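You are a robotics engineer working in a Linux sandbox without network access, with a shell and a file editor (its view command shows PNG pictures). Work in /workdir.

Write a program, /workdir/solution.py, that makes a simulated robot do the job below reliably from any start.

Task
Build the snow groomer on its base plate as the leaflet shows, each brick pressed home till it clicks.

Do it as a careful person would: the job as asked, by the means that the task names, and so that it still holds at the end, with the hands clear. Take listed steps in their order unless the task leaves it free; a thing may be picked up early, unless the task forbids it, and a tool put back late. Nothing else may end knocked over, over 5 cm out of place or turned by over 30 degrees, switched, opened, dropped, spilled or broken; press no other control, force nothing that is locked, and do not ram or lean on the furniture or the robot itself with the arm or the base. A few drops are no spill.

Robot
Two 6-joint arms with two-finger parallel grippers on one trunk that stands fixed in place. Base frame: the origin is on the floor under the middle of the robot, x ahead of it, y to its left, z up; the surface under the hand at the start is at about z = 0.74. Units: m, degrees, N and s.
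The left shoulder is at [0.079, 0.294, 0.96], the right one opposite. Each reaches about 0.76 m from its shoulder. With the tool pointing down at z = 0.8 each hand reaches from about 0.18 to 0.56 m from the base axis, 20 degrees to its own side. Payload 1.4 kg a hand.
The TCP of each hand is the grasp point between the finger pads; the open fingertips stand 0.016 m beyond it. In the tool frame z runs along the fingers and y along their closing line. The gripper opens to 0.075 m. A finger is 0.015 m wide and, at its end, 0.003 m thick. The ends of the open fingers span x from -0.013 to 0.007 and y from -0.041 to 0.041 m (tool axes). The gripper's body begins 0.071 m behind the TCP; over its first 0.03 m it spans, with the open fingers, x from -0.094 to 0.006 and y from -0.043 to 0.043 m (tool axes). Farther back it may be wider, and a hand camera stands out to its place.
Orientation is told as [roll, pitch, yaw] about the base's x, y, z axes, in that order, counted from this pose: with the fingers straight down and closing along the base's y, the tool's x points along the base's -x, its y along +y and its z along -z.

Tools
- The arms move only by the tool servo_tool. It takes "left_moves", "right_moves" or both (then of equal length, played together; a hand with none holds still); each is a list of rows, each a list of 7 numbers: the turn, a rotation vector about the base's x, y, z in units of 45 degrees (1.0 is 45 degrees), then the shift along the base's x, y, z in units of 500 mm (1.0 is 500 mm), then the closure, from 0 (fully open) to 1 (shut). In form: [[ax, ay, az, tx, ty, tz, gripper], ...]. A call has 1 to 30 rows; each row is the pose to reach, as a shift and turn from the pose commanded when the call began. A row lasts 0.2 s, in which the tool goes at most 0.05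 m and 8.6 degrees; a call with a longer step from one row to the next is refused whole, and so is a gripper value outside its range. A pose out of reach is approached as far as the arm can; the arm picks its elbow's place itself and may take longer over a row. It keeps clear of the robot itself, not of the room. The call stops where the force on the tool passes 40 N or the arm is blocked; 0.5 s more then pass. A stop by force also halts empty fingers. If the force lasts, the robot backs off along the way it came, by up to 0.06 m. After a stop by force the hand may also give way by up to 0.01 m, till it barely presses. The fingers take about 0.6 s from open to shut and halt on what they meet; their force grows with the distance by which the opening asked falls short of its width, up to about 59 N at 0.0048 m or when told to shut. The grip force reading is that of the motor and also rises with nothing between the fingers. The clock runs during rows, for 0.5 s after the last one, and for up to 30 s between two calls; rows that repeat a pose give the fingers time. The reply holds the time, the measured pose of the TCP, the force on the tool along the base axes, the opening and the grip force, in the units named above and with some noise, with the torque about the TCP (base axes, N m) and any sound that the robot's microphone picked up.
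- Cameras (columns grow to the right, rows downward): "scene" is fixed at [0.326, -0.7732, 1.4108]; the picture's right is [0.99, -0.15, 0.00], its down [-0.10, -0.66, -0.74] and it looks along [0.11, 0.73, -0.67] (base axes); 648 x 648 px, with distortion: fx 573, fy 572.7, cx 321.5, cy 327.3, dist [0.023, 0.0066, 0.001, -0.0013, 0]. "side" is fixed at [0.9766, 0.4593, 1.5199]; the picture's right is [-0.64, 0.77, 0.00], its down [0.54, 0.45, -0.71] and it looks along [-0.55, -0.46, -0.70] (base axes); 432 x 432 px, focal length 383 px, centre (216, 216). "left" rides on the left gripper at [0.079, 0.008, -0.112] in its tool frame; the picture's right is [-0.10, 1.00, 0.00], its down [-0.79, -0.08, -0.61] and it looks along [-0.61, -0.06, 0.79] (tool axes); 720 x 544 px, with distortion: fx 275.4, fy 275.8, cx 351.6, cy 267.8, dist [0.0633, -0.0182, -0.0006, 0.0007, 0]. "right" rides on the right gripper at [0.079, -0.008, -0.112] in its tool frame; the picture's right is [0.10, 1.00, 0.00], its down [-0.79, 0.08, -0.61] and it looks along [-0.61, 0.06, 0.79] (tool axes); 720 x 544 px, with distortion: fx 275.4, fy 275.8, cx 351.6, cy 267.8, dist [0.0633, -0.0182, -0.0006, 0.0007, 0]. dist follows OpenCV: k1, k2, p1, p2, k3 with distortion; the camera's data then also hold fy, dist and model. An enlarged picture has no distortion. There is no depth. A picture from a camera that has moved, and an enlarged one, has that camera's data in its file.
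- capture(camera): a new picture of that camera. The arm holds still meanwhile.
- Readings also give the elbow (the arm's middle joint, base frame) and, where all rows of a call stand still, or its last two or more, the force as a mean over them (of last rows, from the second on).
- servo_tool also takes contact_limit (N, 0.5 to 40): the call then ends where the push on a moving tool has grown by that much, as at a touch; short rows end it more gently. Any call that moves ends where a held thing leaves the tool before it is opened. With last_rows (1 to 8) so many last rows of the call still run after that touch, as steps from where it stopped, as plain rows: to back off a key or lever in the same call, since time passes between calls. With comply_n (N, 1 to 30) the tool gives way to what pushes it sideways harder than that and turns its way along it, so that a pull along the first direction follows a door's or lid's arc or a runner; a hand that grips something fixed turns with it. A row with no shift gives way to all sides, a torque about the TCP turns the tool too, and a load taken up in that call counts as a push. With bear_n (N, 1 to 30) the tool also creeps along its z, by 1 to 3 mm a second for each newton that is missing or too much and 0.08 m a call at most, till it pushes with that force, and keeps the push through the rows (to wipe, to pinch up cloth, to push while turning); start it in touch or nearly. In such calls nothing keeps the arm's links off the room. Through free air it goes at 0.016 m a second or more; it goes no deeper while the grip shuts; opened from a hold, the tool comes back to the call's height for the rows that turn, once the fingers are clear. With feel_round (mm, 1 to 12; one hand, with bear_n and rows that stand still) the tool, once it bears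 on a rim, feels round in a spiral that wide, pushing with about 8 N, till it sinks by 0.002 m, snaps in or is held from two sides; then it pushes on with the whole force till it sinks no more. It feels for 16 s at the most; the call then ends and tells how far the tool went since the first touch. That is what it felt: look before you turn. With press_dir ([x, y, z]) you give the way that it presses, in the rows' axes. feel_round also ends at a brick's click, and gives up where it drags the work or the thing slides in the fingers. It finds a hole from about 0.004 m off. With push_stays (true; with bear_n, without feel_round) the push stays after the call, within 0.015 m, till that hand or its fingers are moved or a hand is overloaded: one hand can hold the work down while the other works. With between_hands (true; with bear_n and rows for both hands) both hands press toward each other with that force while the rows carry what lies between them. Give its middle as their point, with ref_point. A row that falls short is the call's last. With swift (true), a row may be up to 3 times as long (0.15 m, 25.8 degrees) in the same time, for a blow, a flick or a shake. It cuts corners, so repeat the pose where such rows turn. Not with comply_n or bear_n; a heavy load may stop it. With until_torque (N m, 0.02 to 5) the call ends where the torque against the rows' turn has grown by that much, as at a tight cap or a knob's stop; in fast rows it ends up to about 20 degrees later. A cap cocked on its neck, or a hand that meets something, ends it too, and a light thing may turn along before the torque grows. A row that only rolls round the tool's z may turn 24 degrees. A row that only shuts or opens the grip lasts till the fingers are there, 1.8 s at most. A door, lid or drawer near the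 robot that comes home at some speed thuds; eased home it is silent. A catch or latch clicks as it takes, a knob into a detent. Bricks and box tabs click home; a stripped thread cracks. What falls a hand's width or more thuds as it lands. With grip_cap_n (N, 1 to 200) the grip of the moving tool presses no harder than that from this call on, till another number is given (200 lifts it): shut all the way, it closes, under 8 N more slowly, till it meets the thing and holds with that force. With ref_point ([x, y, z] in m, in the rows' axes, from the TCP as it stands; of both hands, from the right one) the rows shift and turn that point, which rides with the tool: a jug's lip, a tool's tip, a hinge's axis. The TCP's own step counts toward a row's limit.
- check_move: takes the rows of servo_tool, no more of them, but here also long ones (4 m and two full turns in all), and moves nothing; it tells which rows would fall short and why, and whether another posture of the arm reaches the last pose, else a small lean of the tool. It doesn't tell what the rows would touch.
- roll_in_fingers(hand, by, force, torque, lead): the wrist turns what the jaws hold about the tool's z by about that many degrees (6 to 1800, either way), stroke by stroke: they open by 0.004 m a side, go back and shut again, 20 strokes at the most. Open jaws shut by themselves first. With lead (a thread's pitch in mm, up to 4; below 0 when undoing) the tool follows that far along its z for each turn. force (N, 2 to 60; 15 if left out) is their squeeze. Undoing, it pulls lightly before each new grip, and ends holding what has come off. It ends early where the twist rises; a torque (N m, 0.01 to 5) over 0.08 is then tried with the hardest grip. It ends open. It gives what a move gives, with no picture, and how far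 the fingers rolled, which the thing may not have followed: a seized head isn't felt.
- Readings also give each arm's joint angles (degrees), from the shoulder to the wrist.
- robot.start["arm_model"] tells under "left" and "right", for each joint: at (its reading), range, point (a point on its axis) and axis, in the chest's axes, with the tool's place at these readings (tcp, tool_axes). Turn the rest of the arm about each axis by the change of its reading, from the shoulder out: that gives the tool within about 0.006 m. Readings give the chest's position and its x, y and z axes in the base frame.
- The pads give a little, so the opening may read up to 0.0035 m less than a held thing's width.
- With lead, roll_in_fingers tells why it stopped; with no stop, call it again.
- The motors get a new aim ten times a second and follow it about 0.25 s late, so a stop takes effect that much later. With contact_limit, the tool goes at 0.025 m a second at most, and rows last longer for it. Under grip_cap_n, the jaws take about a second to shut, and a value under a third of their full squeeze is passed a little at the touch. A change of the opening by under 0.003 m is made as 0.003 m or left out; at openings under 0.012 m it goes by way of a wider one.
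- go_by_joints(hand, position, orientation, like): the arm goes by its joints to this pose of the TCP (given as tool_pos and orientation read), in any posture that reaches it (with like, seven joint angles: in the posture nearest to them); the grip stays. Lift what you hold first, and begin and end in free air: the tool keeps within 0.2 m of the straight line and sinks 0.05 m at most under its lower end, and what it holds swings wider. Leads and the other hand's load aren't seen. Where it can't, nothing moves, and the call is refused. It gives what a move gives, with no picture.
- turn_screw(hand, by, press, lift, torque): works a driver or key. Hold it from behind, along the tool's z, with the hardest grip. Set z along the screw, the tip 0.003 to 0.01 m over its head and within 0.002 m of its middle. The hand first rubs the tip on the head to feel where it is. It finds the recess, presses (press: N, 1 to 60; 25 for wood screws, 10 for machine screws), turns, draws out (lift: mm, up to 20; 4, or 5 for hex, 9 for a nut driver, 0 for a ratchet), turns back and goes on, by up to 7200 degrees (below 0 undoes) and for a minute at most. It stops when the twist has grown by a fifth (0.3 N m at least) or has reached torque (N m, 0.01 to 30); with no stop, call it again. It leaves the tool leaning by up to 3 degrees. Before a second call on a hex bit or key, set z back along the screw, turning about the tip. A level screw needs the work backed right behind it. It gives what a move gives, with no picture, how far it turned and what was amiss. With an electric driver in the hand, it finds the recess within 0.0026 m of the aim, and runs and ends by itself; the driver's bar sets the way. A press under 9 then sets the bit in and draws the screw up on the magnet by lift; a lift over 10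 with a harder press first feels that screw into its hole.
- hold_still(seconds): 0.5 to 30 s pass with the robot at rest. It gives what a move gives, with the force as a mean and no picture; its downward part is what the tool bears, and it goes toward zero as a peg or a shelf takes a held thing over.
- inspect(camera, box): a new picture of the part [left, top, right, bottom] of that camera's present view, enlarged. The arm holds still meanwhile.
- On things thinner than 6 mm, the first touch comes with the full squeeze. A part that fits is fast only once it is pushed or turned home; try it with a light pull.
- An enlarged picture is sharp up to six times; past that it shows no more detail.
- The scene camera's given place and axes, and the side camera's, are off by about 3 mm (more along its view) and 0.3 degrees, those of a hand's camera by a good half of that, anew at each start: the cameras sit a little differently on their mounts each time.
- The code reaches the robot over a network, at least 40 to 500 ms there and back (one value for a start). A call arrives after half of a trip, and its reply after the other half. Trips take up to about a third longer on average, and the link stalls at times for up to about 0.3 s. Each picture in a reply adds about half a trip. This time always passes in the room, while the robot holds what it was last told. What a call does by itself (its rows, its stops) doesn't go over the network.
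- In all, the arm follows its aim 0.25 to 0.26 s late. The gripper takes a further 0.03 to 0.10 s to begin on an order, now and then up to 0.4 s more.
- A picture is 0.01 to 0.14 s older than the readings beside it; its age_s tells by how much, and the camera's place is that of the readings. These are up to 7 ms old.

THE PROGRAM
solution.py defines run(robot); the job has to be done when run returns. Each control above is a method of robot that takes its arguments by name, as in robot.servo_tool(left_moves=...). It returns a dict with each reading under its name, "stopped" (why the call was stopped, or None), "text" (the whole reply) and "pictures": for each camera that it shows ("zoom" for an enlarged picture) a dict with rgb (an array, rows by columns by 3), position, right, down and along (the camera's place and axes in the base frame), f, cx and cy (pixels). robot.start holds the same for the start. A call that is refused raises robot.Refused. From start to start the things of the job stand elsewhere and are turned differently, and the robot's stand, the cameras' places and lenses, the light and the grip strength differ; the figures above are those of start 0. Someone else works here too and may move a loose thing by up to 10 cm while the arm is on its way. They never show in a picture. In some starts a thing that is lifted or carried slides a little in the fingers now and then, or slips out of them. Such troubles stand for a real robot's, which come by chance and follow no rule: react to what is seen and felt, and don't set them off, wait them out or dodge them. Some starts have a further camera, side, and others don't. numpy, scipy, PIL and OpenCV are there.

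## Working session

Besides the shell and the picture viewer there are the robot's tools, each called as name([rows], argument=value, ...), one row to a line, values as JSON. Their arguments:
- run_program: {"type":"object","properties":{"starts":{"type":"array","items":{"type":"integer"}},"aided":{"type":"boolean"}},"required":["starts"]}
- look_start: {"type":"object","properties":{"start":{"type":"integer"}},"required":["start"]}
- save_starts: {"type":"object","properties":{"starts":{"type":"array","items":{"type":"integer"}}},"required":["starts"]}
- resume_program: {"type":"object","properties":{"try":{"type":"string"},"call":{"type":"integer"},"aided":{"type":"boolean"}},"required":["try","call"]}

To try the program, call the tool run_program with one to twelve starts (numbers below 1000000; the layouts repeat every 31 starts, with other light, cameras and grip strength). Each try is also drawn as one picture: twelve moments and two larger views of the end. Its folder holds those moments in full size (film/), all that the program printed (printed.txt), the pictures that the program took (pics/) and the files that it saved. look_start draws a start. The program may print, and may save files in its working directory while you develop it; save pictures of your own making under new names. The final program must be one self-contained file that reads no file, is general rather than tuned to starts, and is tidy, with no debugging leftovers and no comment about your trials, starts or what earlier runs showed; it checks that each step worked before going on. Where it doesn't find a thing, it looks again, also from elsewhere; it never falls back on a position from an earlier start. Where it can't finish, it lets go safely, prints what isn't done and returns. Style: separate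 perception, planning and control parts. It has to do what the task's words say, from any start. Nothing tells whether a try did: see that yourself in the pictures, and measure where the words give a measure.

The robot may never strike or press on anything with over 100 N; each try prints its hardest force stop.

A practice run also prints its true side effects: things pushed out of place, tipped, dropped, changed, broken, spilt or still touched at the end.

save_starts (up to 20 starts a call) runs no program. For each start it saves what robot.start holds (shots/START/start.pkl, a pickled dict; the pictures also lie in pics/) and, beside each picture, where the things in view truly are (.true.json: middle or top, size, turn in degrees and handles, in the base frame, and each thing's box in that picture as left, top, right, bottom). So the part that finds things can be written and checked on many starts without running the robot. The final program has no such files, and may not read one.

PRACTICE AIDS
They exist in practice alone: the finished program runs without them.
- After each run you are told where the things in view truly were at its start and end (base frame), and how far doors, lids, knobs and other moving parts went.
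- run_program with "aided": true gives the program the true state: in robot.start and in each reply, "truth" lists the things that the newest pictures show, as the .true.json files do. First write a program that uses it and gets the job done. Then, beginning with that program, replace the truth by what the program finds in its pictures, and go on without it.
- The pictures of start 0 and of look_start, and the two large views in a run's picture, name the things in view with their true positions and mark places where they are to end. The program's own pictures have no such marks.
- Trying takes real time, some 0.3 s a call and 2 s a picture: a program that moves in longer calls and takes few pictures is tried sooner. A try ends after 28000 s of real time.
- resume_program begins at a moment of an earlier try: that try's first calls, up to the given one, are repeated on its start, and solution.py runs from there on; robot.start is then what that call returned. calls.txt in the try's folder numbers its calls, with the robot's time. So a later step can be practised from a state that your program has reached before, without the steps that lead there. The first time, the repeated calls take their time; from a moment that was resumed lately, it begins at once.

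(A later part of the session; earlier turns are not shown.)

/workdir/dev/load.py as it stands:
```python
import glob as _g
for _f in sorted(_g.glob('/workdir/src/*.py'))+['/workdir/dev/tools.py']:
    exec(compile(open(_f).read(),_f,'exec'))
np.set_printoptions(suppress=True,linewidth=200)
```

run_program(starts=[233,234,235,236,237,238,239,240,241,242])

```text
start 233: the program ran to its end; ended at 1012 s after 639 calls; force stops 0; side effects: none; picture: runs/057_start233/film.png
truly, at the start (base frame, m): light blue base plate middle [0.571, -0.23, 0.745], turned -9.0 degrees; yellow two-by-four sloped brick middle [0.515, -0.376, 0.752], turned -127.0 degrees; grey two-by-four brick middle [0.461, 0.307, 0.752], turned -38.0 degrees; black two-by-two sloped brick middle [0.652, -0.519, 0.752], turned 58.0 degrees; black two-by-two sloped brick middle [0.628, -0.371, 0.752], turned 15.0 degrees; black two-by-four brick middle [0.388, -0.275, 0.752], turned 123.0 degrees; black two-by-four brick middle [0.44, 0.085, 0.752], turned -91.0 degrees; red two-by-six brick middle [0.649, 0.219, 0.752], turned 6.0 degrees; yellow one-by-two brick middle [0.385, -0.104, 0.752], turned -7.0 degrees; yellow one-by-two brick middle [0.477, -0.014, 0.752], turned 179.0 degrees; red two-by-six brick middle [0.438, -0.517, 0.752], turned 78.0 degrees; white two-by-four brick middle [0.595, 0.054, 0.752], turned -57.0 degrees; red two-by-four sloped brick middle [0.525, -0.494, 0.752], turned 109.0 degrees; red two-by-four building plate middle [0.39, -0.169, 0.745], turned 49.0 degrees; orange round brick middle [0.45, 0.182, 0.752], turned -119.0 degrees; grey round brick middle [0.506, -0.051, 0.752], turned -22.0 degrees
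truly, at the end (base frame, m): light blue base plate middle [0.496, -0.21, 0.745], turned -59.0 degrees; yellow two-by-four sloped brick middle [0.538, -0.278, 0.758], turned -59.0 degrees; grey two-by-four brick middle [0.455, -0.141, 0.758], turned -149.0 degrees; black two-by-two sloped brick middle [0.54, -0.221, 0.758], turned -59.0 degrees; black two-by-two sloped brick middle [0.486, -0.254, 0.758], turned -59.0 degrees; black two-by-four brick middle [0.461, -0.213, 0.758], turned 121.0 degrees; black two-by-four brick middle [0.515, -0.18, 0.758], turned 121.0 degrees; red two-by-six brick middle [0.48, -0.182, 0.777], turned 31.0 degrees; yellow one-by-two brick middle [0.481, -0.247, 0.777], turned -149.0 degrees; yellow one-by-two brick middle [0.536, -0.214, 0.777], turned 31.0 degrees; red two-by-six brick middle [0.496, -0.21, 0.777], turned -149.0 degrees; white two-by-four brick middle [0.496, -0.21, 0.797], turned 31.0 degrees; red two-by-four sloped brick middle [0.48, -0.182, 0.796], turned 121.0 degrees; red two-by-four building plate middle [0.496, -0.21, 0.809], turned -149.0 degrees; orange round brick middle [0.496, -0.21, 0.822], turned -59.0 degrees; grey round brick middle [0.463, -0.202, 0.816], turned -10.0 degrees
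the red 2x6 brick isn't where it was

start 234: the program ran to its end; ended at 1301 s after 781 calls; force stops 6, the hardest at 44 N; side effects: none; picture: runs/057_start234/film.png
truly, at the start (base frame, m): light blue base plate middle [0.564, -0.027, 0.745], turned 179.0 degrees; yellow two-by-four sloped brick middle [0.575, -0.258, 0.752], turned -122.0 degrees; grey two-by-four brick middle [0.618, 0.151, 0.752], turned -2.0 degrees; black two-by-two sloped brick middle [0.374, -0.196, 0.752], turned 171.0 degrees; black two-by-two sloped brick middle [0.473, -0.216, 0.752], turned -120.0 degrees; black two-by-four brick middle [0.48, -0.141, 0.752], turned -33.0 degrees; black two-by-four brick middle [0.499, 0.223, 0.752], turned 122.0 degrees; red two-by-six brick middle [0.587, 0.233, 0.752], turned -93.0 degrees; yellow one-by-two brick middle [0.624, 0.445, 0.752], turned 42.0 degrees; yellow one-by-two brick middle [0.641, 0.23, 0.752], turned -11.0 degrees; red two-by-six brick middle [0.644, -0.434, 0.752], turned -28.0 degrees; white two-by-four brick middle [0.385, -0.127, 0.752], turned 173.0 degrees; red two-by-four sloped brick middle [0.448, -0.287, 0.752], turned 57.0 degrees; red two-by-four building plate middle [0.514, -0.421, 0.745], turned -140.0 degrees; orange round brick middle [0.545, 0.356, 0.752], turned -147.0 degrees; grey round brick middle [0.39, 0.407, 0.752], turned -12.0 degrees
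truly, at the end (base frame, m): light blue base plate middle [0.451, 0.064, 0.745], turned -124.0 degrees; yellow two-by-four sloped brick middle [0.405, -0.002, 0.758], turned -124.0 degrees; grey two-by-four brick middle [0.496, 0.13, 0.758], turned 146.0 degrees; black two-by-two sloped brick middle [0.406, 0.056, 0.758], turned -124.0 degrees; black two-by-two sloped brick middle [0.459, 0.02, 0.758], turned -124.0 degrees; black two-by-four brick middle [0.486, 0.06, 0.758], turned 56.0 degrees; black two-by-four brick middle [0.433, 0.096, 0.758], turned 56.0 degrees; red two-by-six brick middle [0.469, 0.091, 0.777], turned 146.0 degrees; yellow one-by-two brick middle [0.411, 0.063, 0.777], turned -35.0 degrees; yellow one-by-two brick middle [0.463, 0.026, 0.777], turned 146.0 degrees; red two-by-six brick middle [0.451, 0.064, 0.777], turned -34.0 degrees; white two-by-four brick middle [0.451, 0.064, 0.796], turned -34.0 degrees; red two-by-four sloped brick middle [0.469, 0.091, 0.796], turned 56.0 degrees; red two-by-four building plate middle [0.451, 0.064, 0.809], turned -34.0 degrees; orange round brick middle [0.451, 0.064, 0.822], turned 146.0 degrees; grey round brick middle [0.444, 0.098, 0.816], turned -150.0 degrees
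the black 2x4 brick isn't where it was

start 235: the program ran to its end; ended at 1236 s after 784 calls; force stops 0; side effects: none; picture: runs/057_start235/film.png
truly, at the start (base frame, m): light blue base plate middle [0.493, -0.019, 0.745], turned 177.0 degrees; yellow two-by-four sloped brick middle [0.39, -0.36, 0.752], turned -33.0 degrees; grey two-by-four brick middle [0.627, 0.279, 0.752], turned 132.0 degrees; black two-by-two sloped brick middle [0.525, -0.143, 0.752], turned 120.0 degrees; black two-by-two sloped brick middle [0.684, -0.393, 0.752], turned -175.0 degrees; black two-by-four brick middle [0.545, -0.476, 0.752], turned 136.0 degrees; black two-by-four brick middle [0.443, 0.278, 0.752], turned 166.0 degrees; red two-by-six brick middle [0.48, 0.482, 0.752], turned 28.0 degrees; yellow one-by-two brick middle [0.342, -0.077, 0.752], turned -175.0 degrees; yellow one-by-two brick middle [0.542, 0.409, 0.752], turned -14.0 degrees; red two-by-six brick middle [0.591, -0.212, 0.752], turned 96.0 degrees; white two-by-four brick middle [0.424, 0.157, 0.752], turned 90.0 degrees; red two-by-four sloped brick middle [0.409, -0.157, 0.752], turned 34.0 degrees; red two-by-four building plate middle [0.501, -0.337, 0.745], turned -138.0 degrees; orange round brick middle [0.522, 0.208, 0.752], turned 148.0 degrees; grey round brick middle [0.564, 0.099, 0.752], turned -168.0 degrees
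truly, at the end (base frame, m): light blue base plate middle [0.445, -0.04, 0.745], turned 118.0 degrees; yellow two-by-four sloped brick middle [0.483, -0.11, 0.758], turned -62.0 degrees; grey two-by-four brick middle [0.407, 0.031, 0.758], turned 28.0 degrees; black two-by-two sloped brick middle [0.432, -0.083, 0.758], turned -62.0 degrees; black two-by-two sloped brick middle [0.488, -0.053, 0.758], turned -62.0 degrees; black two-by-four brick middle [0.466, -0.01, 0.758], turned 118.0 degrees; black two-by-four brick middle [0.409, -0.041, 0.758], turned 118.0 degrees; red two-by-six brick middle [0.445, -0.04, 0.777], turned -152.0 degrees; yellow one-by-two brick middle [0.428, -0.076, 0.777], turned 28.0 degrees; yellow one-by-two brick middle [0.485, -0.046, 0.777], turned -152.0 degrees; red two-by-six brick middle [0.43, -0.012, 0.777], turned 28.0 degrees; white two-by-four brick middle [0.445, -0.04, 0.797], turned 28.0 degrees; red two-by-four sloped brick middle [0.43, -0.012, 0.797], turned 118.0 degrees; red two-by-four building plate middle [0.445, -0.04, 0.809], turned -152.0 degrees; orange round brick middle [0.445, -0.04, 0.822], turned -62.0 degrees; grey round brick middle [0.413, -0.03, 0.816], turned 133.0 degrees

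start 236: the program ran to its end; ended at 1392 s after 783 calls; force stops 1, the hardest at 40 N; side effects: none; picture: runs/057_start236/film.png
truly, at the start (base frame, m): light blue base plate middle [0.631, -0.189, 0.745], turned -1.0 degrees; yellow two-by-four sloped brick middle [0.443, -0.106, 0.752], turned -20.0 degrees; grey two-by-four brick middle [0.673, 0.079, 0.752], turned 65.0 degrees; black two-by-two sloped brick middle [0.444, -0.422, 0.752], turned -168.0 degrees; black two-by-two sloped brick middle [0.732, -0.441, 0.752], turned -83.0 degrees; black two-by-four brick middle [0.437, -0.194, 0.752], turned 6.0 degrees; black two-by-four brick middle [0.438, 0.381, 0.752], turned 51.0 degrees; red two-by-six brick middle [0.513, 0.013, 0.752], turned -52.0 degrees; yellow one-by-two brick middle [0.489, 0.212, 0.752], turned 51.0 degrees; yellow one-by-two brick middle [0.476, 0.275, 0.752], turned 85.0 degrees; red two-by-six brick middle [0.438, -0.3, 0.752], turned -133.0 degrees; white two-by-four brick middle [0.639, -0.028, 0.752], turned -151.0 degrees; red two-by-four sloped brick middle [0.534, -0.432, 0.752], turned -68.0 degrees; red two-by-four building plate middle [0.487, -0.555, 0.745], turned 101.0 degrees; orange round brick middle [0.578, 0.189, 0.752], turned 132.0 degrees; grey round brick middle [0.478, 0.091, 0.752], turned -88.0 degrees
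truly, at the end (base frame, m): light blue base plate middle [0.493, -0.257, 0.745], turned -73.0 degrees; yellow two-by-four sloped brick middle [0.517, -0.333, 0.758], turned -73.0 degrees; grey two-by-four brick middle [0.469, -0.181, 0.758], turned -163.0 degrees; black two-by-two sloped brick middle [0.472, -0.297, 0.758], turned -73.0 degrees; black two-by-two sloped brick middle [0.533, -0.278, 0.758], turned -72.0 degrees; black two-by-four brick middle [0.458, -0.251, 0.758], turned 107.0 degrees; black two-by-four brick middle [0.519, -0.232, 0.758], turned 107.0 degrees; red two-by-six brick middle [0.484, -0.227, 0.777], turned -163.0 degrees; yellow one-by-two brick middle [0.47, -0.29, 0.777], turned 17.0 degrees; yellow one-by-two brick middle [0.531, -0.27, 0.777], turned 17.0 degrees; red two-by-six brick middle [0.493, -0.257, 0.777], turned -163.0 degrees; white two-by-four brick middle [0.493, -0.257, 0.796], turned 17.0 degrees; red two-by-four sloped brick middle [0.484, -0.227, 0.796], turned 107.0 degrees; red two-by-four building plate middle [0.493, -0.257, 0.809], turned -163.0 degrees; orange round brick middle [0.493, -0.257, 0.822], turned 107.0 degrees; grey round brick middle [0.463, -0.241, 0.816], turned 177.0 degrees

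start 237: the program ran to its end; ended at 974 s after 631 calls; force stops 0; side effects: none; picture: runs/057_start237/film.png
truly, at the start (base frame, m): light blue base plate middle [0.477, -0.017, 0.745], turned 90.0 degrees; yellow two-by-four sloped brick middle [0.364, -0.018, 0.752], turned -153.0 degrees; grey two-by-four brick middle [0.493, 0.164, 0.752], turned 88.0 degrees; black two-by-two sloped brick middle [0.543, -0.165, 0.752], turned -91.0 degrees; black two-by-two sloped brick middle [0.61, -0.338, 0.752], turned 178.0 degrees; black two-by-four brick middle [0.44, -0.241, 0.752], turned -176.0 degrees; black two-by-four brick middle [0.594, -0.023, 0.752], turned 31.0 degrees; red two-by-six brick middle [0.602, 0.282, 0.752], turned 23.0 degrees; yellow one-by-two brick middle [0.311, 0.395, 0.752], turned 149.0 degrees; yellow one-by-two brick middle [0.617, 0.13, 0.752], turned 46.0 degrees; red two-by-six brick middle [0.416, -0.418, 0.752], turned -142.0 degrees; white two-by-four brick middle [0.387, 0.176, 0.752], turned -3.0 degrees; red two-by-four sloped brick middle [0.338, -0.307, 0.752], turned -57.0 degrees; red two-by-four building plate middle [0.384, -0.17, 0.745], turned -30.0 degrees; orange round brick middle [0.411, 0.245, 0.752], turned -75.0 degrees; grey round brick middle [0.384, 0.327, 0.752], turned -109.0 degrees
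truly, at the end (base frame, m): light blue base plate middle [0.382, -0.011, 0.745], turned 89.0 degrees; yellow two-by-four sloped brick middle [0.381, -0.091, 0.758], turned -91.0 degrees; grey two-by-four brick middle [0.383, 0.069, 0.758], turned -1.0 degrees; black two-by-two sloped brick middle [0.349, -0.043, 0.758], turned -91.0 degrees; black two-by-two sloped brick middle [0.413, -0.043, 0.758], turned -91.0 degrees; black two-by-four brick middle [0.35, 0.005, 0.758], turned -91.0 degrees; black two-by-four brick middle [0.414, 0.005, 0.758], turned -91.0 degrees; red two-by-six brick middle [0.382, 0.021, 0.777], turned 179.0 degrees; yellow one-by-two brick middle [0.349, -0.035, 0.777], turned -1.0 degrees; yellow one-by-two brick middle [0.414, -0.035, 0.777], turned -1.0 degrees; red two-by-six brick middle [0.382, -0.011, 0.777], turned 179.0 degrees; white two-by-four brick middle [0.382, -0.011, 0.796], turned -1.0 degrees; red two-by-four sloped brick middle [0.382, 0.021, 0.797], turned 89.0 degrees; red two-by-four building plate middle [0.382, -0.011, 0.809], turned -1.0 degrees; orange round brick middle [0.382, -0.011, 0.822], turned -91.0 degrees; grey round brick middle [0.358, 0.013, 0.816], turned 167.0 degrees

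start 238: the program ran to its end; ended at 1154 s after 627 calls; force stops 1, the hardest at 40 N; side effects: none; picture: runs/057_start238/film.png
truly, at the start (base frame, m): light blue base plate middle [0.566, -0.013, 0.745], turned 163.0 degrees; yellow two-by-four sloped brick middle [0.454, -0.351, 0.752], turned 82.0 degrees; grey two-by-four brick middle [0.584, 0.219, 0.752], turned 2.0 degrees; black two-by-two sloped brick middle [0.513, -0.419, 0.752], turned 146.0 degrees; black two-by-two sloped brick middle [0.454, -0.188, 0.752], turned -170.0 degrees; black two-by-four brick middle [0.673, -0.347, 0.752], turned 112.0 degrees; black two-by-four brick middle [0.707, 0.436, 0.752], turned 13.0 degrees; red two-by-six brick middle [0.481, 0.315, 0.752], turned -33.0 degrees; yellow one-by-two brick middle [0.385, 0.219, 0.752], turned -73.0 degrees; yellow one-by-two brick middle [0.461, 0.188, 0.752], turned 132.0 degrees; red two-by-six brick middle [0.51, -0.196, 0.752], turned 93.0 degrees; white two-by-four brick middle [0.37, -0.12, 0.752], turned 81.0 degrees; red two-by-four sloped brick middle [0.371, -0.272, 0.752], turned -110.0 degrees; red two-by-four building plate middle [0.602, -0.219, 0.745], turned 130.0 degrees; orange round brick middle [0.524, 0.154, 0.752], turned -29.0 degrees; grey round brick middle [0.334, -0.014, 0.752], turned 131.0 degrees
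truly, at the end (base frame, m): light blue base plate middle [0.465, -0.01, 0.745], turned 122.0 degrees; yellow two-by-four sloped brick middle [0.508, -0.078, 0.758], turned -58.0 degrees; grey two-by-four brick middle [0.423, 0.057, 0.758], turned 32.0 degrees; black two-by-two sloped brick middle [0.509, -0.021, 0.758], turned -58.0 degrees; black two-by-two sloped brick middle [0.455, -0.055, 0.758], turned -58.0 degrees; black two-by-four brick middle [0.43, -0.014, 0.758], turned 122.0 degrees; black two-by-four brick middle [0.484, 0.02, 0.758], turned -58.0 degrees; red two-by-six brick middle [0.448, 0.017, 0.777], turned 32.0 degrees; yellow one-by-two brick middle [0.451, -0.048, 0.777], turned -148.0 degrees; yellow one-by-two brick middle [0.505, -0.014, 0.777], turned 32.0 degrees; red two-by-six brick middle [0.465, -0.011, 0.777], turned 32.0 degrees; white two-by-four brick middle [0.465, -0.011, 0.797], turned 32.0 degrees; red two-by-four sloped brick middle [0.448, 0.017, 0.797], turned 122.0 degrees; red two-by-four building plate middle [0.465, -0.011, 0.809], turned -148.0 degrees; orange round brick middle [0.465, -0.011, 0.822], turned -58.0 degrees; grey round brick middle [0.432, -0.003, 0.816], turned -16.0 degrees
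the right hand touched something on its way down

start 239: the program ran to its end; ended at 1198 s after 676 calls; force stops 0; side effects: none; picture: runs/057_start239/film.png
truly, at the start (base frame, m): light blue base plate middle [0.477, -0.065, 0.745], turned -91.0 degrees; yellow two-by-four sloped brick middle [0.586, -0.362, 0.752], turned 5.0 degrees; grey two-by-four brick middle [0.611, 0.254, 0.752], turned 21.0 degrees; black two-by-two sloped brick middle [0.37, -0.334, 0.752], turned 152.0 degrees; black two-by-two sloped brick middle [0.599, -0.139, 0.752], turned -85.0 degrees; black two-by-four brick middle [0.338, -0.104, 0.752], turned -96.0 degrees; black two-by-four brick middle [0.36, 0.12, 0.752], turned 60.0 degrees; red two-by-six brick middle [0.437, 0.366, 0.752], turned 132.0 degrees; yellow one-by-two brick middle [0.433, 0.183, 0.752], turned 154.0 degrees; yellow one-by-two brick middle [0.473, 0.102, 0.752], turned -124.0 degrees; red two-by-six brick middle [0.419, -0.257, 0.752], turned -165.0 degrees; white two-by-four brick middle [0.332, 0.026, 0.752], turned 141.0 degrees; red two-by-four sloped brick middle [0.503, -0.261, 0.752], turned 177.0 degrees; red two-by-four building plate middle [0.322, -0.182, 0.745], turned 159.0 degrees; orange round brick middle [0.381, 0.463, 0.752], turned 61.0 degrees; grey round brick middle [0.305, 0.199, 0.752], turned -131.0 degrees
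truly, at the end (base frame, m): light blue base plate middle [0.457, -0.113, 0.745], turned -89.0 degrees; yellow two-by-four sloped brick middle [0.459, -0.193, 0.758], turned -89.0 degrees; grey two-by-four brick middle [0.455, -0.033, 0.758], turned 1.0 degrees; black two-by-two sloped brick middle [0.425, -0.146, 0.758], turned -88.0 degrees; black two-by-two sloped brick middle [0.489, -0.144, 0.758], turned -89.0 degrees; black two-by-four brick middle [0.424, -0.098, 0.758], turned -89.0 degrees; black two-by-four brick middle [0.488, -0.096, 0.758], turned 92.0 degrees; red two-by-six brick middle [0.456, -0.081, 0.777], turned 1.0 degrees; yellow one-by-two brick middle [0.489, -0.136, 0.777], turned -178.0 degrees; yellow one-by-two brick middle [0.425, -0.138, 0.778], turned 1.0 degrees; red two-by-six brick middle [0.457, -0.113, 0.777], turned -179.0 degrees; white two-by-four brick middle [0.457, -0.113, 0.796], turned 1.0 degrees; red two-by-four sloped brick middle [0.456, -0.081, 0.797], turned 91.0 degrees; red two-by-four building plate middle [0.457, -0.113, 0.809], turned -179.0 degrees; orange round brick middle [0.457, -0.113, 0.822], turned 1.0 degrees; grey round brick middle [0.432, -0.09, 0.816], turned -87.0 degrees
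the red 2x6 brick slipped out of the right hand

start 240: the program ran to its end; ended at 4983 s after 2393 calls; force stops 0; side effects: groomer on the floor; groomer on the floor; groomer on the floor; groomer on the floor; groomer on the floor; groomer on the floor; picture: runs/057_start240/film.png
truly, at the start (base frame, m): light blue base plate middle [0.624, -0.035, 0.745], turned -12.0 degrees; yellow two-by-four sloped brick middle [0.515, -0.231, 0.752], turned 69.0 degrees; grey two-by-four brick middle [0.379, 0.128, 0.752], turned -66.0 degrees; black two-by-two sloped brick middle [0.767, -0.316, 0.752], turned -1.0 degrees; black two-by-two sloped brick middle [0.443, -0.189, 0.752], turned -1.0 degrees; black two-by-four brick middle [0.434, -0.47, 0.752], turned -106.0 degrees; black two-by-four brick middle [0.451, -0.042, 0.752], turned -145.0 degrees; red two-by-six brick middle [0.561, 0.23, 0.752], turned 78.0 degrees; yellow one-by-two brick middle [0.372, 0.375, 0.752], turned -60.0 degrees; yellow one-by-two brick middle [0.471, 0.126, 0.752], turned -110.0 degrees; red two-by-six brick middle [0.59, -0.195, 0.752], turned 81.0 degrees; white two-by-four brick middle [0.38, 0.038, 0.752], turned -81.0 degrees; red two-by-four sloped brick middle [0.546, -0.345, 0.752], turned -43.0 degrees; red two-by-four building plate middle [0.592, -0.482, 0.745], turned 76.0 degrees; orange round brick middle [0.499, 0.398, 0.752], turned 103.0 degrees; grey round brick middle [0.446, 0.072, 0.752], turned 150.0 degrees
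truly, at the end (base frame, m): light blue base plate middle [-0.135, 0.326, 0.025], turned 59.0 degrees; black two-by-four brick middle [0.534, 0.249, 0.752], turned -88.0 degrees; yellow one-by-two brick middle [0.37, 0.229, 0.752], turned -90.0 degrees; red two-by-six brick middle [0.59, -0.195, 0.752], turned 81.0 degrees; white two-by-four brick middle [0.38, 0.038, 0.752], turned -81.0 degrees; red two-by-four sloped brick middle [0.546, -0.345, 0.752], turned -43.0 degrees; red two-by-four building plate middle [0.592, -0.482, 0.745], turned 76.0 degrees; orange round brick middle [0.499, 0.398, 0.752], turned 103.0 degrees
the black 2x4 brick isn't where it was
the base plate isn't where it was
the base plate isn't where it was
the base plate isn't where it was
the base plate isn't where it was
the base plate isn't where it was
the base plate isn't where it was
the base plate isn't where it was
the base plate isn't where it was
the base plate isn't where it was
the base plate isn't where it was
the base plate isn't where it was
the base plate isn't where it was
the base plate isn't where it was
the base plate isn't where it was
the base plate isn't where it was
the base plate isn't where it was
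not done: the black 2x4 brick of step 4
not done: the yellow 1x2 brick of step 5
not done: the yellow 1x2 brick of step 5
not done: the red 2x6 brick of step 5
not done: the red 2x6 brick of step 6
not done: the white 2x4 brick of step 7
not done: the red 2x4 plate of step 8
not done: the red 2x4 slope of step 8
not done: the grey round brick of step 9
not done: the orange round brick of step 9

start 241: the program ran to its end; ended at 1192 s after 732 calls; force stops 0; side effects: none; picture: runs/057_start241/film.png
truly, at the start (base frame, m): light blue base plate middle [0.594, -0.045, 0.745], turned -24.0 degrees; yellow two-by-four sloped brick middle [0.768, -0.321, 0.752], turned -123.0 degrees; grey two-by-four brick middle [0.446, 0.242, 0.752], turned -102.0 degrees; black two-by-two sloped brick middle [0.501, -0.258, 0.752], turned -58.0 degrees; black two-by-two sloped brick middle [0.563, -0.177, 0.752], turned 180.0 degrees; black two-by-four brick middle [0.637, -0.257, 0.752], turned 49.0 degrees; black two-by-four brick middle [0.398, 0.107, 0.752], turned -98.0 degrees; red two-by-six brick middle [0.69, 0.315, 0.752], turned -140.0 degrees; yellow one-by-two brick middle [0.481, 0.086, 0.752], turned -158.0 degrees; yellow one-by-two brick middle [0.657, 0.222, 0.752], turned 120.0 degrees; red two-by-six brick middle [0.426, -0.042, 0.752], turned -62.0 degrees; white two-by-four brick middle [0.506, 0.21, 0.752], turned -93.0 degrees; red two-by-four sloped brick middle [0.469, -0.192, 0.752], turned -88.0 degrees; red two-by-four building plate middle [0.437, -0.444, 0.745], turned 14.0 degrees; orange round brick middle [0.538, 0.331, 0.752], turned -60.0 degrees; grey round brick middle [0.41, 0.357, 0.752], turned 41.0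 degrees
truly, at the end (base frame, m): light blue base plate middle [0.506, 0.188, 0.745], turned -88.0 degrees; yellow two-by-four sloped brick middle [0.509, 0.108, 0.758], turned -88.0 degrees; grey two-by-four brick middle [0.503, 0.268, 0.758], turned -178.0 degrees; black two-by-two sloped brick middle [0.539, 0.157, 0.758], turned -88.0 degrees; black two-by-two sloped brick middle [0.475, 0.155, 0.758], turned -88.0 degrees; black two-by-four brick middle [0.538, 0.205, 0.758], turned -88.0 degrees; black two-by-four brick middle [0.474, 0.203, 0.758], turned -88.0 degrees; red two-by-six brick middle [0.505, 0.22, 0.777], turned -178.0 degrees; yellow one-by-two brick middle [0.475, 0.163, 0.777], turned -178.0 degrees; yellow one-by-two brick middle [0.539, 0.165, 0.777], turned -178.0 degrees; red two-by-six brick middle [0.506, 0.188, 0.777], turned 2.0 degrees; white two-by-four brick middle [0.506, 0.188, 0.796], turned -178.0 degrees; red two-by-four sloped brick middle [0.505, 0.22, 0.797], turned 92.0 degrees; red two-by-four building plate middle [0.506, 0.188, 0.809], turned -178.0 degrees; orange round brick middle [0.506, 0.188, 0.822], turned -88.0 degrees; grey round brick middle [0.481, 0.211, 0.816], turned -43.0 degrees

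start 242: the program ran to its end; ended at 995 s after 612 calls; force stops 0; side effects: none; picture: runs/057_start242/film.png
truly, at the start (base frame, m): light blue base plate middle [0.536, -0.107, 0.745], turned 162.0 degrees; yellow two-by-four sloped brick middle [0.558, -0.26, 0.752], turned -43.0 degrees; grey two-by-four brick middle [0.347, 0.359, 0.752], turned 82.0 degrees; black two-by-two sloped brick middle [0.644, -0.408, 0.752], turned 7.0 degrees; black two-by-two sloped brick middle [0.561, -0.336, 0.752], turned 180.0 degrees; black two-by-four brick middle [0.481, -0.487, 0.752], turned 136.0 degrees; black two-by-four brick middle [0.367, 0.204, 0.752], turned 149.0 degrees; red two-by-six brick middle [0.545, 0.102, 0.752], turned -159.0 degrees; yellow one-by-two brick middle [0.457, 0.214, 0.752], turned -122.0 degrees; yellow one-by-two brick middle [0.39, -0.099, 0.752], turned 76.0 degrees; red two-by-six brick middle [0.352, -0.232, 0.752], turned -141.0 degrees; white two-by-four brick middle [0.393, 0.084, 0.752], turned -145.0 degrees; red two-by-four sloped brick middle [0.51, -0.565, 0.752], turned -92.0 degrees; red two-by-four building plate middle [0.407, -0.37, 0.745], turned 142.0 degrees; orange round brick middle [0.37, 0.279, 0.752], turned -108.0 degrees; grey round brick middle [0.636, 0.151, 0.752], turned 91.0 degrees
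truly, at the end (base frame, m): light blue base plate middle [0.436, -0.085, 0.745], turned 136.0 degrees; yellow two-by-four sloped brick middle [0.493, -0.141, 0.758], turned -44.0 degrees; grey two-by-four brick middle [0.379, -0.029, 0.758], turned 46.0 degrees; black two-by-two sloped brick middle [0.481, -0.085, 0.758], turned -44.0 degrees; black two-by-two sloped brick middle [0.436, -0.13, 0.758], turned -44.0 degrees; black two-by-four brick middle [0.402, -0.097, 0.758], turned 136.0 degrees; black two-by-four brick middle [0.447, -0.051, 0.758], turned 136.0 degrees; red two-by-six brick middle [0.413, -0.063, 0.777], turned 46.0 degrees; yellow one-by-two brick middle [0.475, -0.079, 0.777], turned 46.0 degrees; yellow one-by-two brick middle [0.431, -0.125, 0.777], turned 45.0 degrees; red two-by-six brick middle [0.436, -0.085, 0.777], turned -134.0 degrees; white two-by-four brick middle [0.436, -0.085, 0.797], turned -134.0 degrees; red two-by-four sloped brick middle [0.413, -0.063, 0.797], turned 136.0 degrees; red two-by-four building plate middle [0.436, -0.085, 0.809], turned -134.0 degrees; orange round brick middle [0.436, -0.085, 0.822], turned -134.0 degrees; grey round brick middle [0.402, -0.086, 0.816], turned 61.0 degrees
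```

View /workdir/runs/057_start240/film.png

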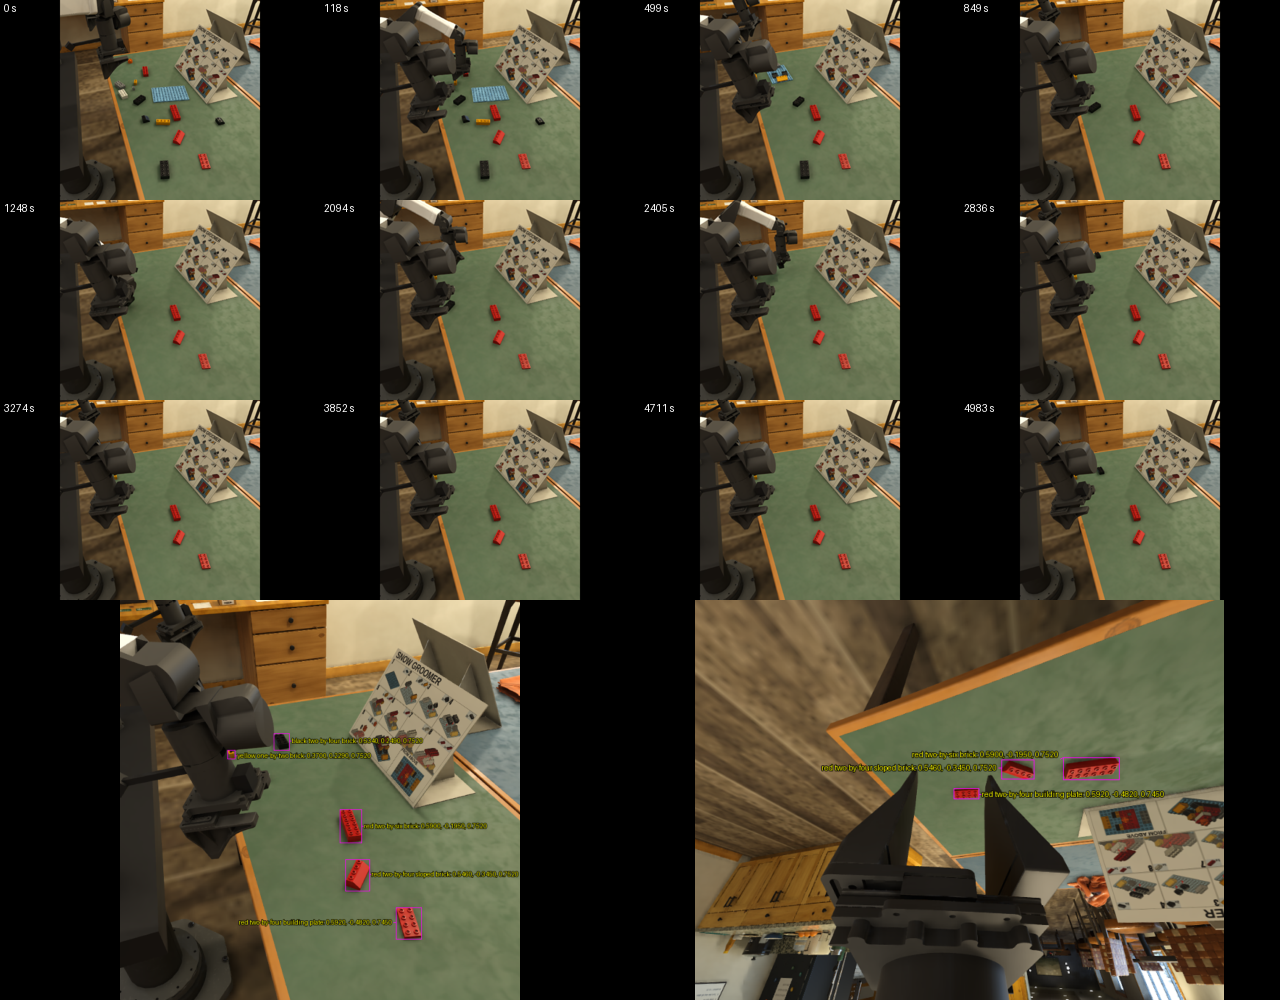

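```bash
cd /workdir; cat > /tmp/r57.txt <<'E'
233 496 -210 745 -59; 538 -278 758 -59; 455 -141 758 -149; 540 -221 758 -59; 486 -254 758 -59; 461 -213 758 121; 515 -180 758 121; 480 -182 777 31; 481 -247 777 -149; 536 -214 777 31; 496 -210 777 -149; 496 -210 797 31; 480 -182 796 121; 496 -210 809 -149; 496 -210 822 -59; 463 -202 816 -10
234 451 64 745 -124; 405 -2 758 -124; 496 130 758 146; 406 56 758 -124; 459 20 758 -124; 486 60 758 56; 433 96 758 56; 469 91 777 146; 411 63 777 -35; 463 26 777 146; 451 64 777 -34; 451 64 796 -34; 469 91 796 56; 451 64 809 -34; 451 64 822 146; 444 98 816 -150
235 445 -40 745 118; 483 -110 758 -62; 407 31 758 28; 432 -83 758 -62; 488 -53 758 -62; 466 -10 758 118; 409 -41 758 118; 445 -40 777 -152; 428 -76 777 28; 485 -46 777 -152; 430 -12 777 28; 445 -40 797 28; 430 -12 797 118; 445 -40 809 -152; 445 -40 822 -62; 413 -30 816 133
236 493 -257 745 -73; 517 -333 758 -73; 469 -181 758 -163; 472 -297 758 -73; 533 -278 758 -72; 458 -251 758 107; 519 -232 758 107; 484 -227 777 -163; 470 -290 777 17; 531 -270 777 17; 493 -257 777 -163; 493 -257 796 17; 484 -227 796 107; 493 -257 809 -163; 493 -257 822 107; 463 -241 816 177
237 382 -11 745 89; 381 -91 758 -91; 383 69 758 -1; 349 -43 758 -91; 413 -43 758 -91; 350 5 758 -91; 414 5 758 -91; 382 21 777 179; 349 -35 777 -1; 414 -35 777 -1; 382 -11 777 179; 382 -11 796 -1; 382 21 797 89; 382 -11 809 -1; 382 -11 822 -91; 358 13 816 167
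238 465 -10 745 122; 508 -78 758 -58; 423 57 758 32; 509 -21 758 -58; 455 -55 758 -58; 430 -14 758 122; 484 20 758 -58; 448 17 777 32; 451 -48 777 -148; 505 -14 777 32; 465 -11 777 32; 465 -11 797 32; 448 17 797 122; 465 -11 809 -148; 465 -11 822 -58; 432 -3 816 -16
239 457 -113 745 -89; 459 -193 758 -89; 455 -33 758 1; 425 -146 758 -88; 489 -144 758 -89; 424 -98 758 -89; 488 -96 758 92; 456 -81 777 1; 489 -136 777 -178; 425 -138 778 1; 457 -113 777 -179; 457 -113 796 1; 456 -81 797 91; 457 -113 809 -179; 457 -113 822 1; 432 -90 816 -87
241 506 188 745 -88; 509 108 758 -88; 503 268 758 -178; 539 157 758 -88; 475 155 758 -88; 538 205 758 -88; 474 203 758 -88; 505 220 777 -178; 475 163 777 -178; 539 165 777 -178; 506 188 777 2; 506 188 796 -178; 505 220 797 92; 506 188 809 -178; 506 188 822 -88; 481 211 816 -43
242 436 -85 745 136; 493 -141 758 -44; 379 -29 758 46; 481 -85 758 -44; 436 -130 758 -44; 402 -97 758 136; 447 -51 758 136; 413 -63 777 46; 475 -79 777 46; 431 -125 777 45; 436 -85 777 -134; 436 -85 797 -134; 413 -63 797 136; 436 -85 809 -134; 436 -85 822 -134; 402 -86 816 61
E
python3 dev/verify.py < /tmp/r57.txt; wc -l runs/057_start240/calls.txt; head -5 runs/057_start240/calls.txt | cut -c1-300; ls runs/057_start240/film; ls runs/057_start240/pics | wc -l; ls src dev; wc -l src/*
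```

```text
233 worst: 1.0 mm aside, 0.8 mm in height, 0 deg OK
234 worst: 1.3 mm aside, 0.6 mm in height, 1 deg OK
235 worst: 0.9 mm aside, 0.8 mm in height, 0 deg OK
236 worst: 0.9 mm aside, 0.6 mm in height, 1 deg OK
237 worst: 0.8 mm aside, 0.8 mm in height, 0 deg OK
238 worst: 1.0 mm aside, 0.8 mm in height, 0 deg OK
239 worst: 0.8 mm aside, 1.0 mm in height, 1 deg OK
241 worst: 0.6 mm aside, 0.8 mm in height, 0 deg OK
242 worst: 0.8 mm aside, 0.8 mm in height, 1 deg OK
2393 runs/057_start240/calls.txt
1 2.5 s servo_tool
2 5.4 s servo_tool
3 5.5 s capture
4 5.9 s inspect
5 9.4 s servo_tool
00_0s.png
01_118s.png
02_499s.png
03_849s.png
04_1248s.png
05_2094s.png
06_2405s.png
07_2836s.png
08_3274s.png
09_3852s.png
10_4711s.png
11_4983s.png
2174
# Notes
## Leaflet (same 15 bricks in all 31 layouts). Plate 12 (u) x 8 (v), pitch 16 mm, brick 19.2 high, plates 6.4, studs ~4.2
step2: grey 2x4 u0-1 v2-5 L0; yellow slope 2x4 u10-11 v2-5 L0 (studs u=10, slopes to +u)
step3: black slope 2x2 u7-8 v1-2 and v5-6 L0 (studs u=7)
step4: black 2x4 u3-6 v1-2 and v5-6 L0
step5: yellow 1x2 u7 v1-2, v5-6 L1; red 2x6 u5-6 v1-6 L1
step6: red 2x6 u3-4 v1-6 L1
step7: white 2x4 u5-6 v2-5 L2
step8: red plate 2x4 u5-6 v2-5 L3; red slope 2x4 u3-4 v2-5 L2 (studs u=4, slopes to -u)
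step9: grey round 1x1 u4 v2 L3; orange round 2x2 u5-6 v3-4 L3+1/3
shots/N/ hold start.pkl + truth for layouts 0..30
dev:
build.sh
calfit.py
capture.py
cases.py
cmd.py
collect.py
collect2.py
collect3.py
each.py
far.py
fits.py
heights.py
hyst.py
joints.py
lag.py
landings.py
layouts.py
load.py
logs.py
margins.py
misses.py
mosaic.py
moves.py
pics.py
plot.py
pops.py
rect.py
release.py
replay.py
rubs.py
rubs2.py
seated.py
sheet.py
show.sh
state.py
stats.py
sub.py
test_plan.py
test_right.py
test_survey.py
test_tamps.py
tools.py
trace.py
unused.py
verify.py
x_feel.py
x_search.py
x_var.py

src:
a_geometry.py
b_bricks.py
c_vision.py
d_survey.py
e_calib.py
f_plan.py
g_grasps.py
h_arm.py
i_work.py
j_job.py
   184 src/a_geometry.py
   169 src/b_bricks.py
   260 src/c_vision.py
   408 src/d_survey.py
   138 src/e_calib.py
   216 src/f_plan.py
   556 src/g_grasps.py
   218 src/h_arm.py
   586 src/i_work.py
   273 src/j_job.py
  3008 total
```

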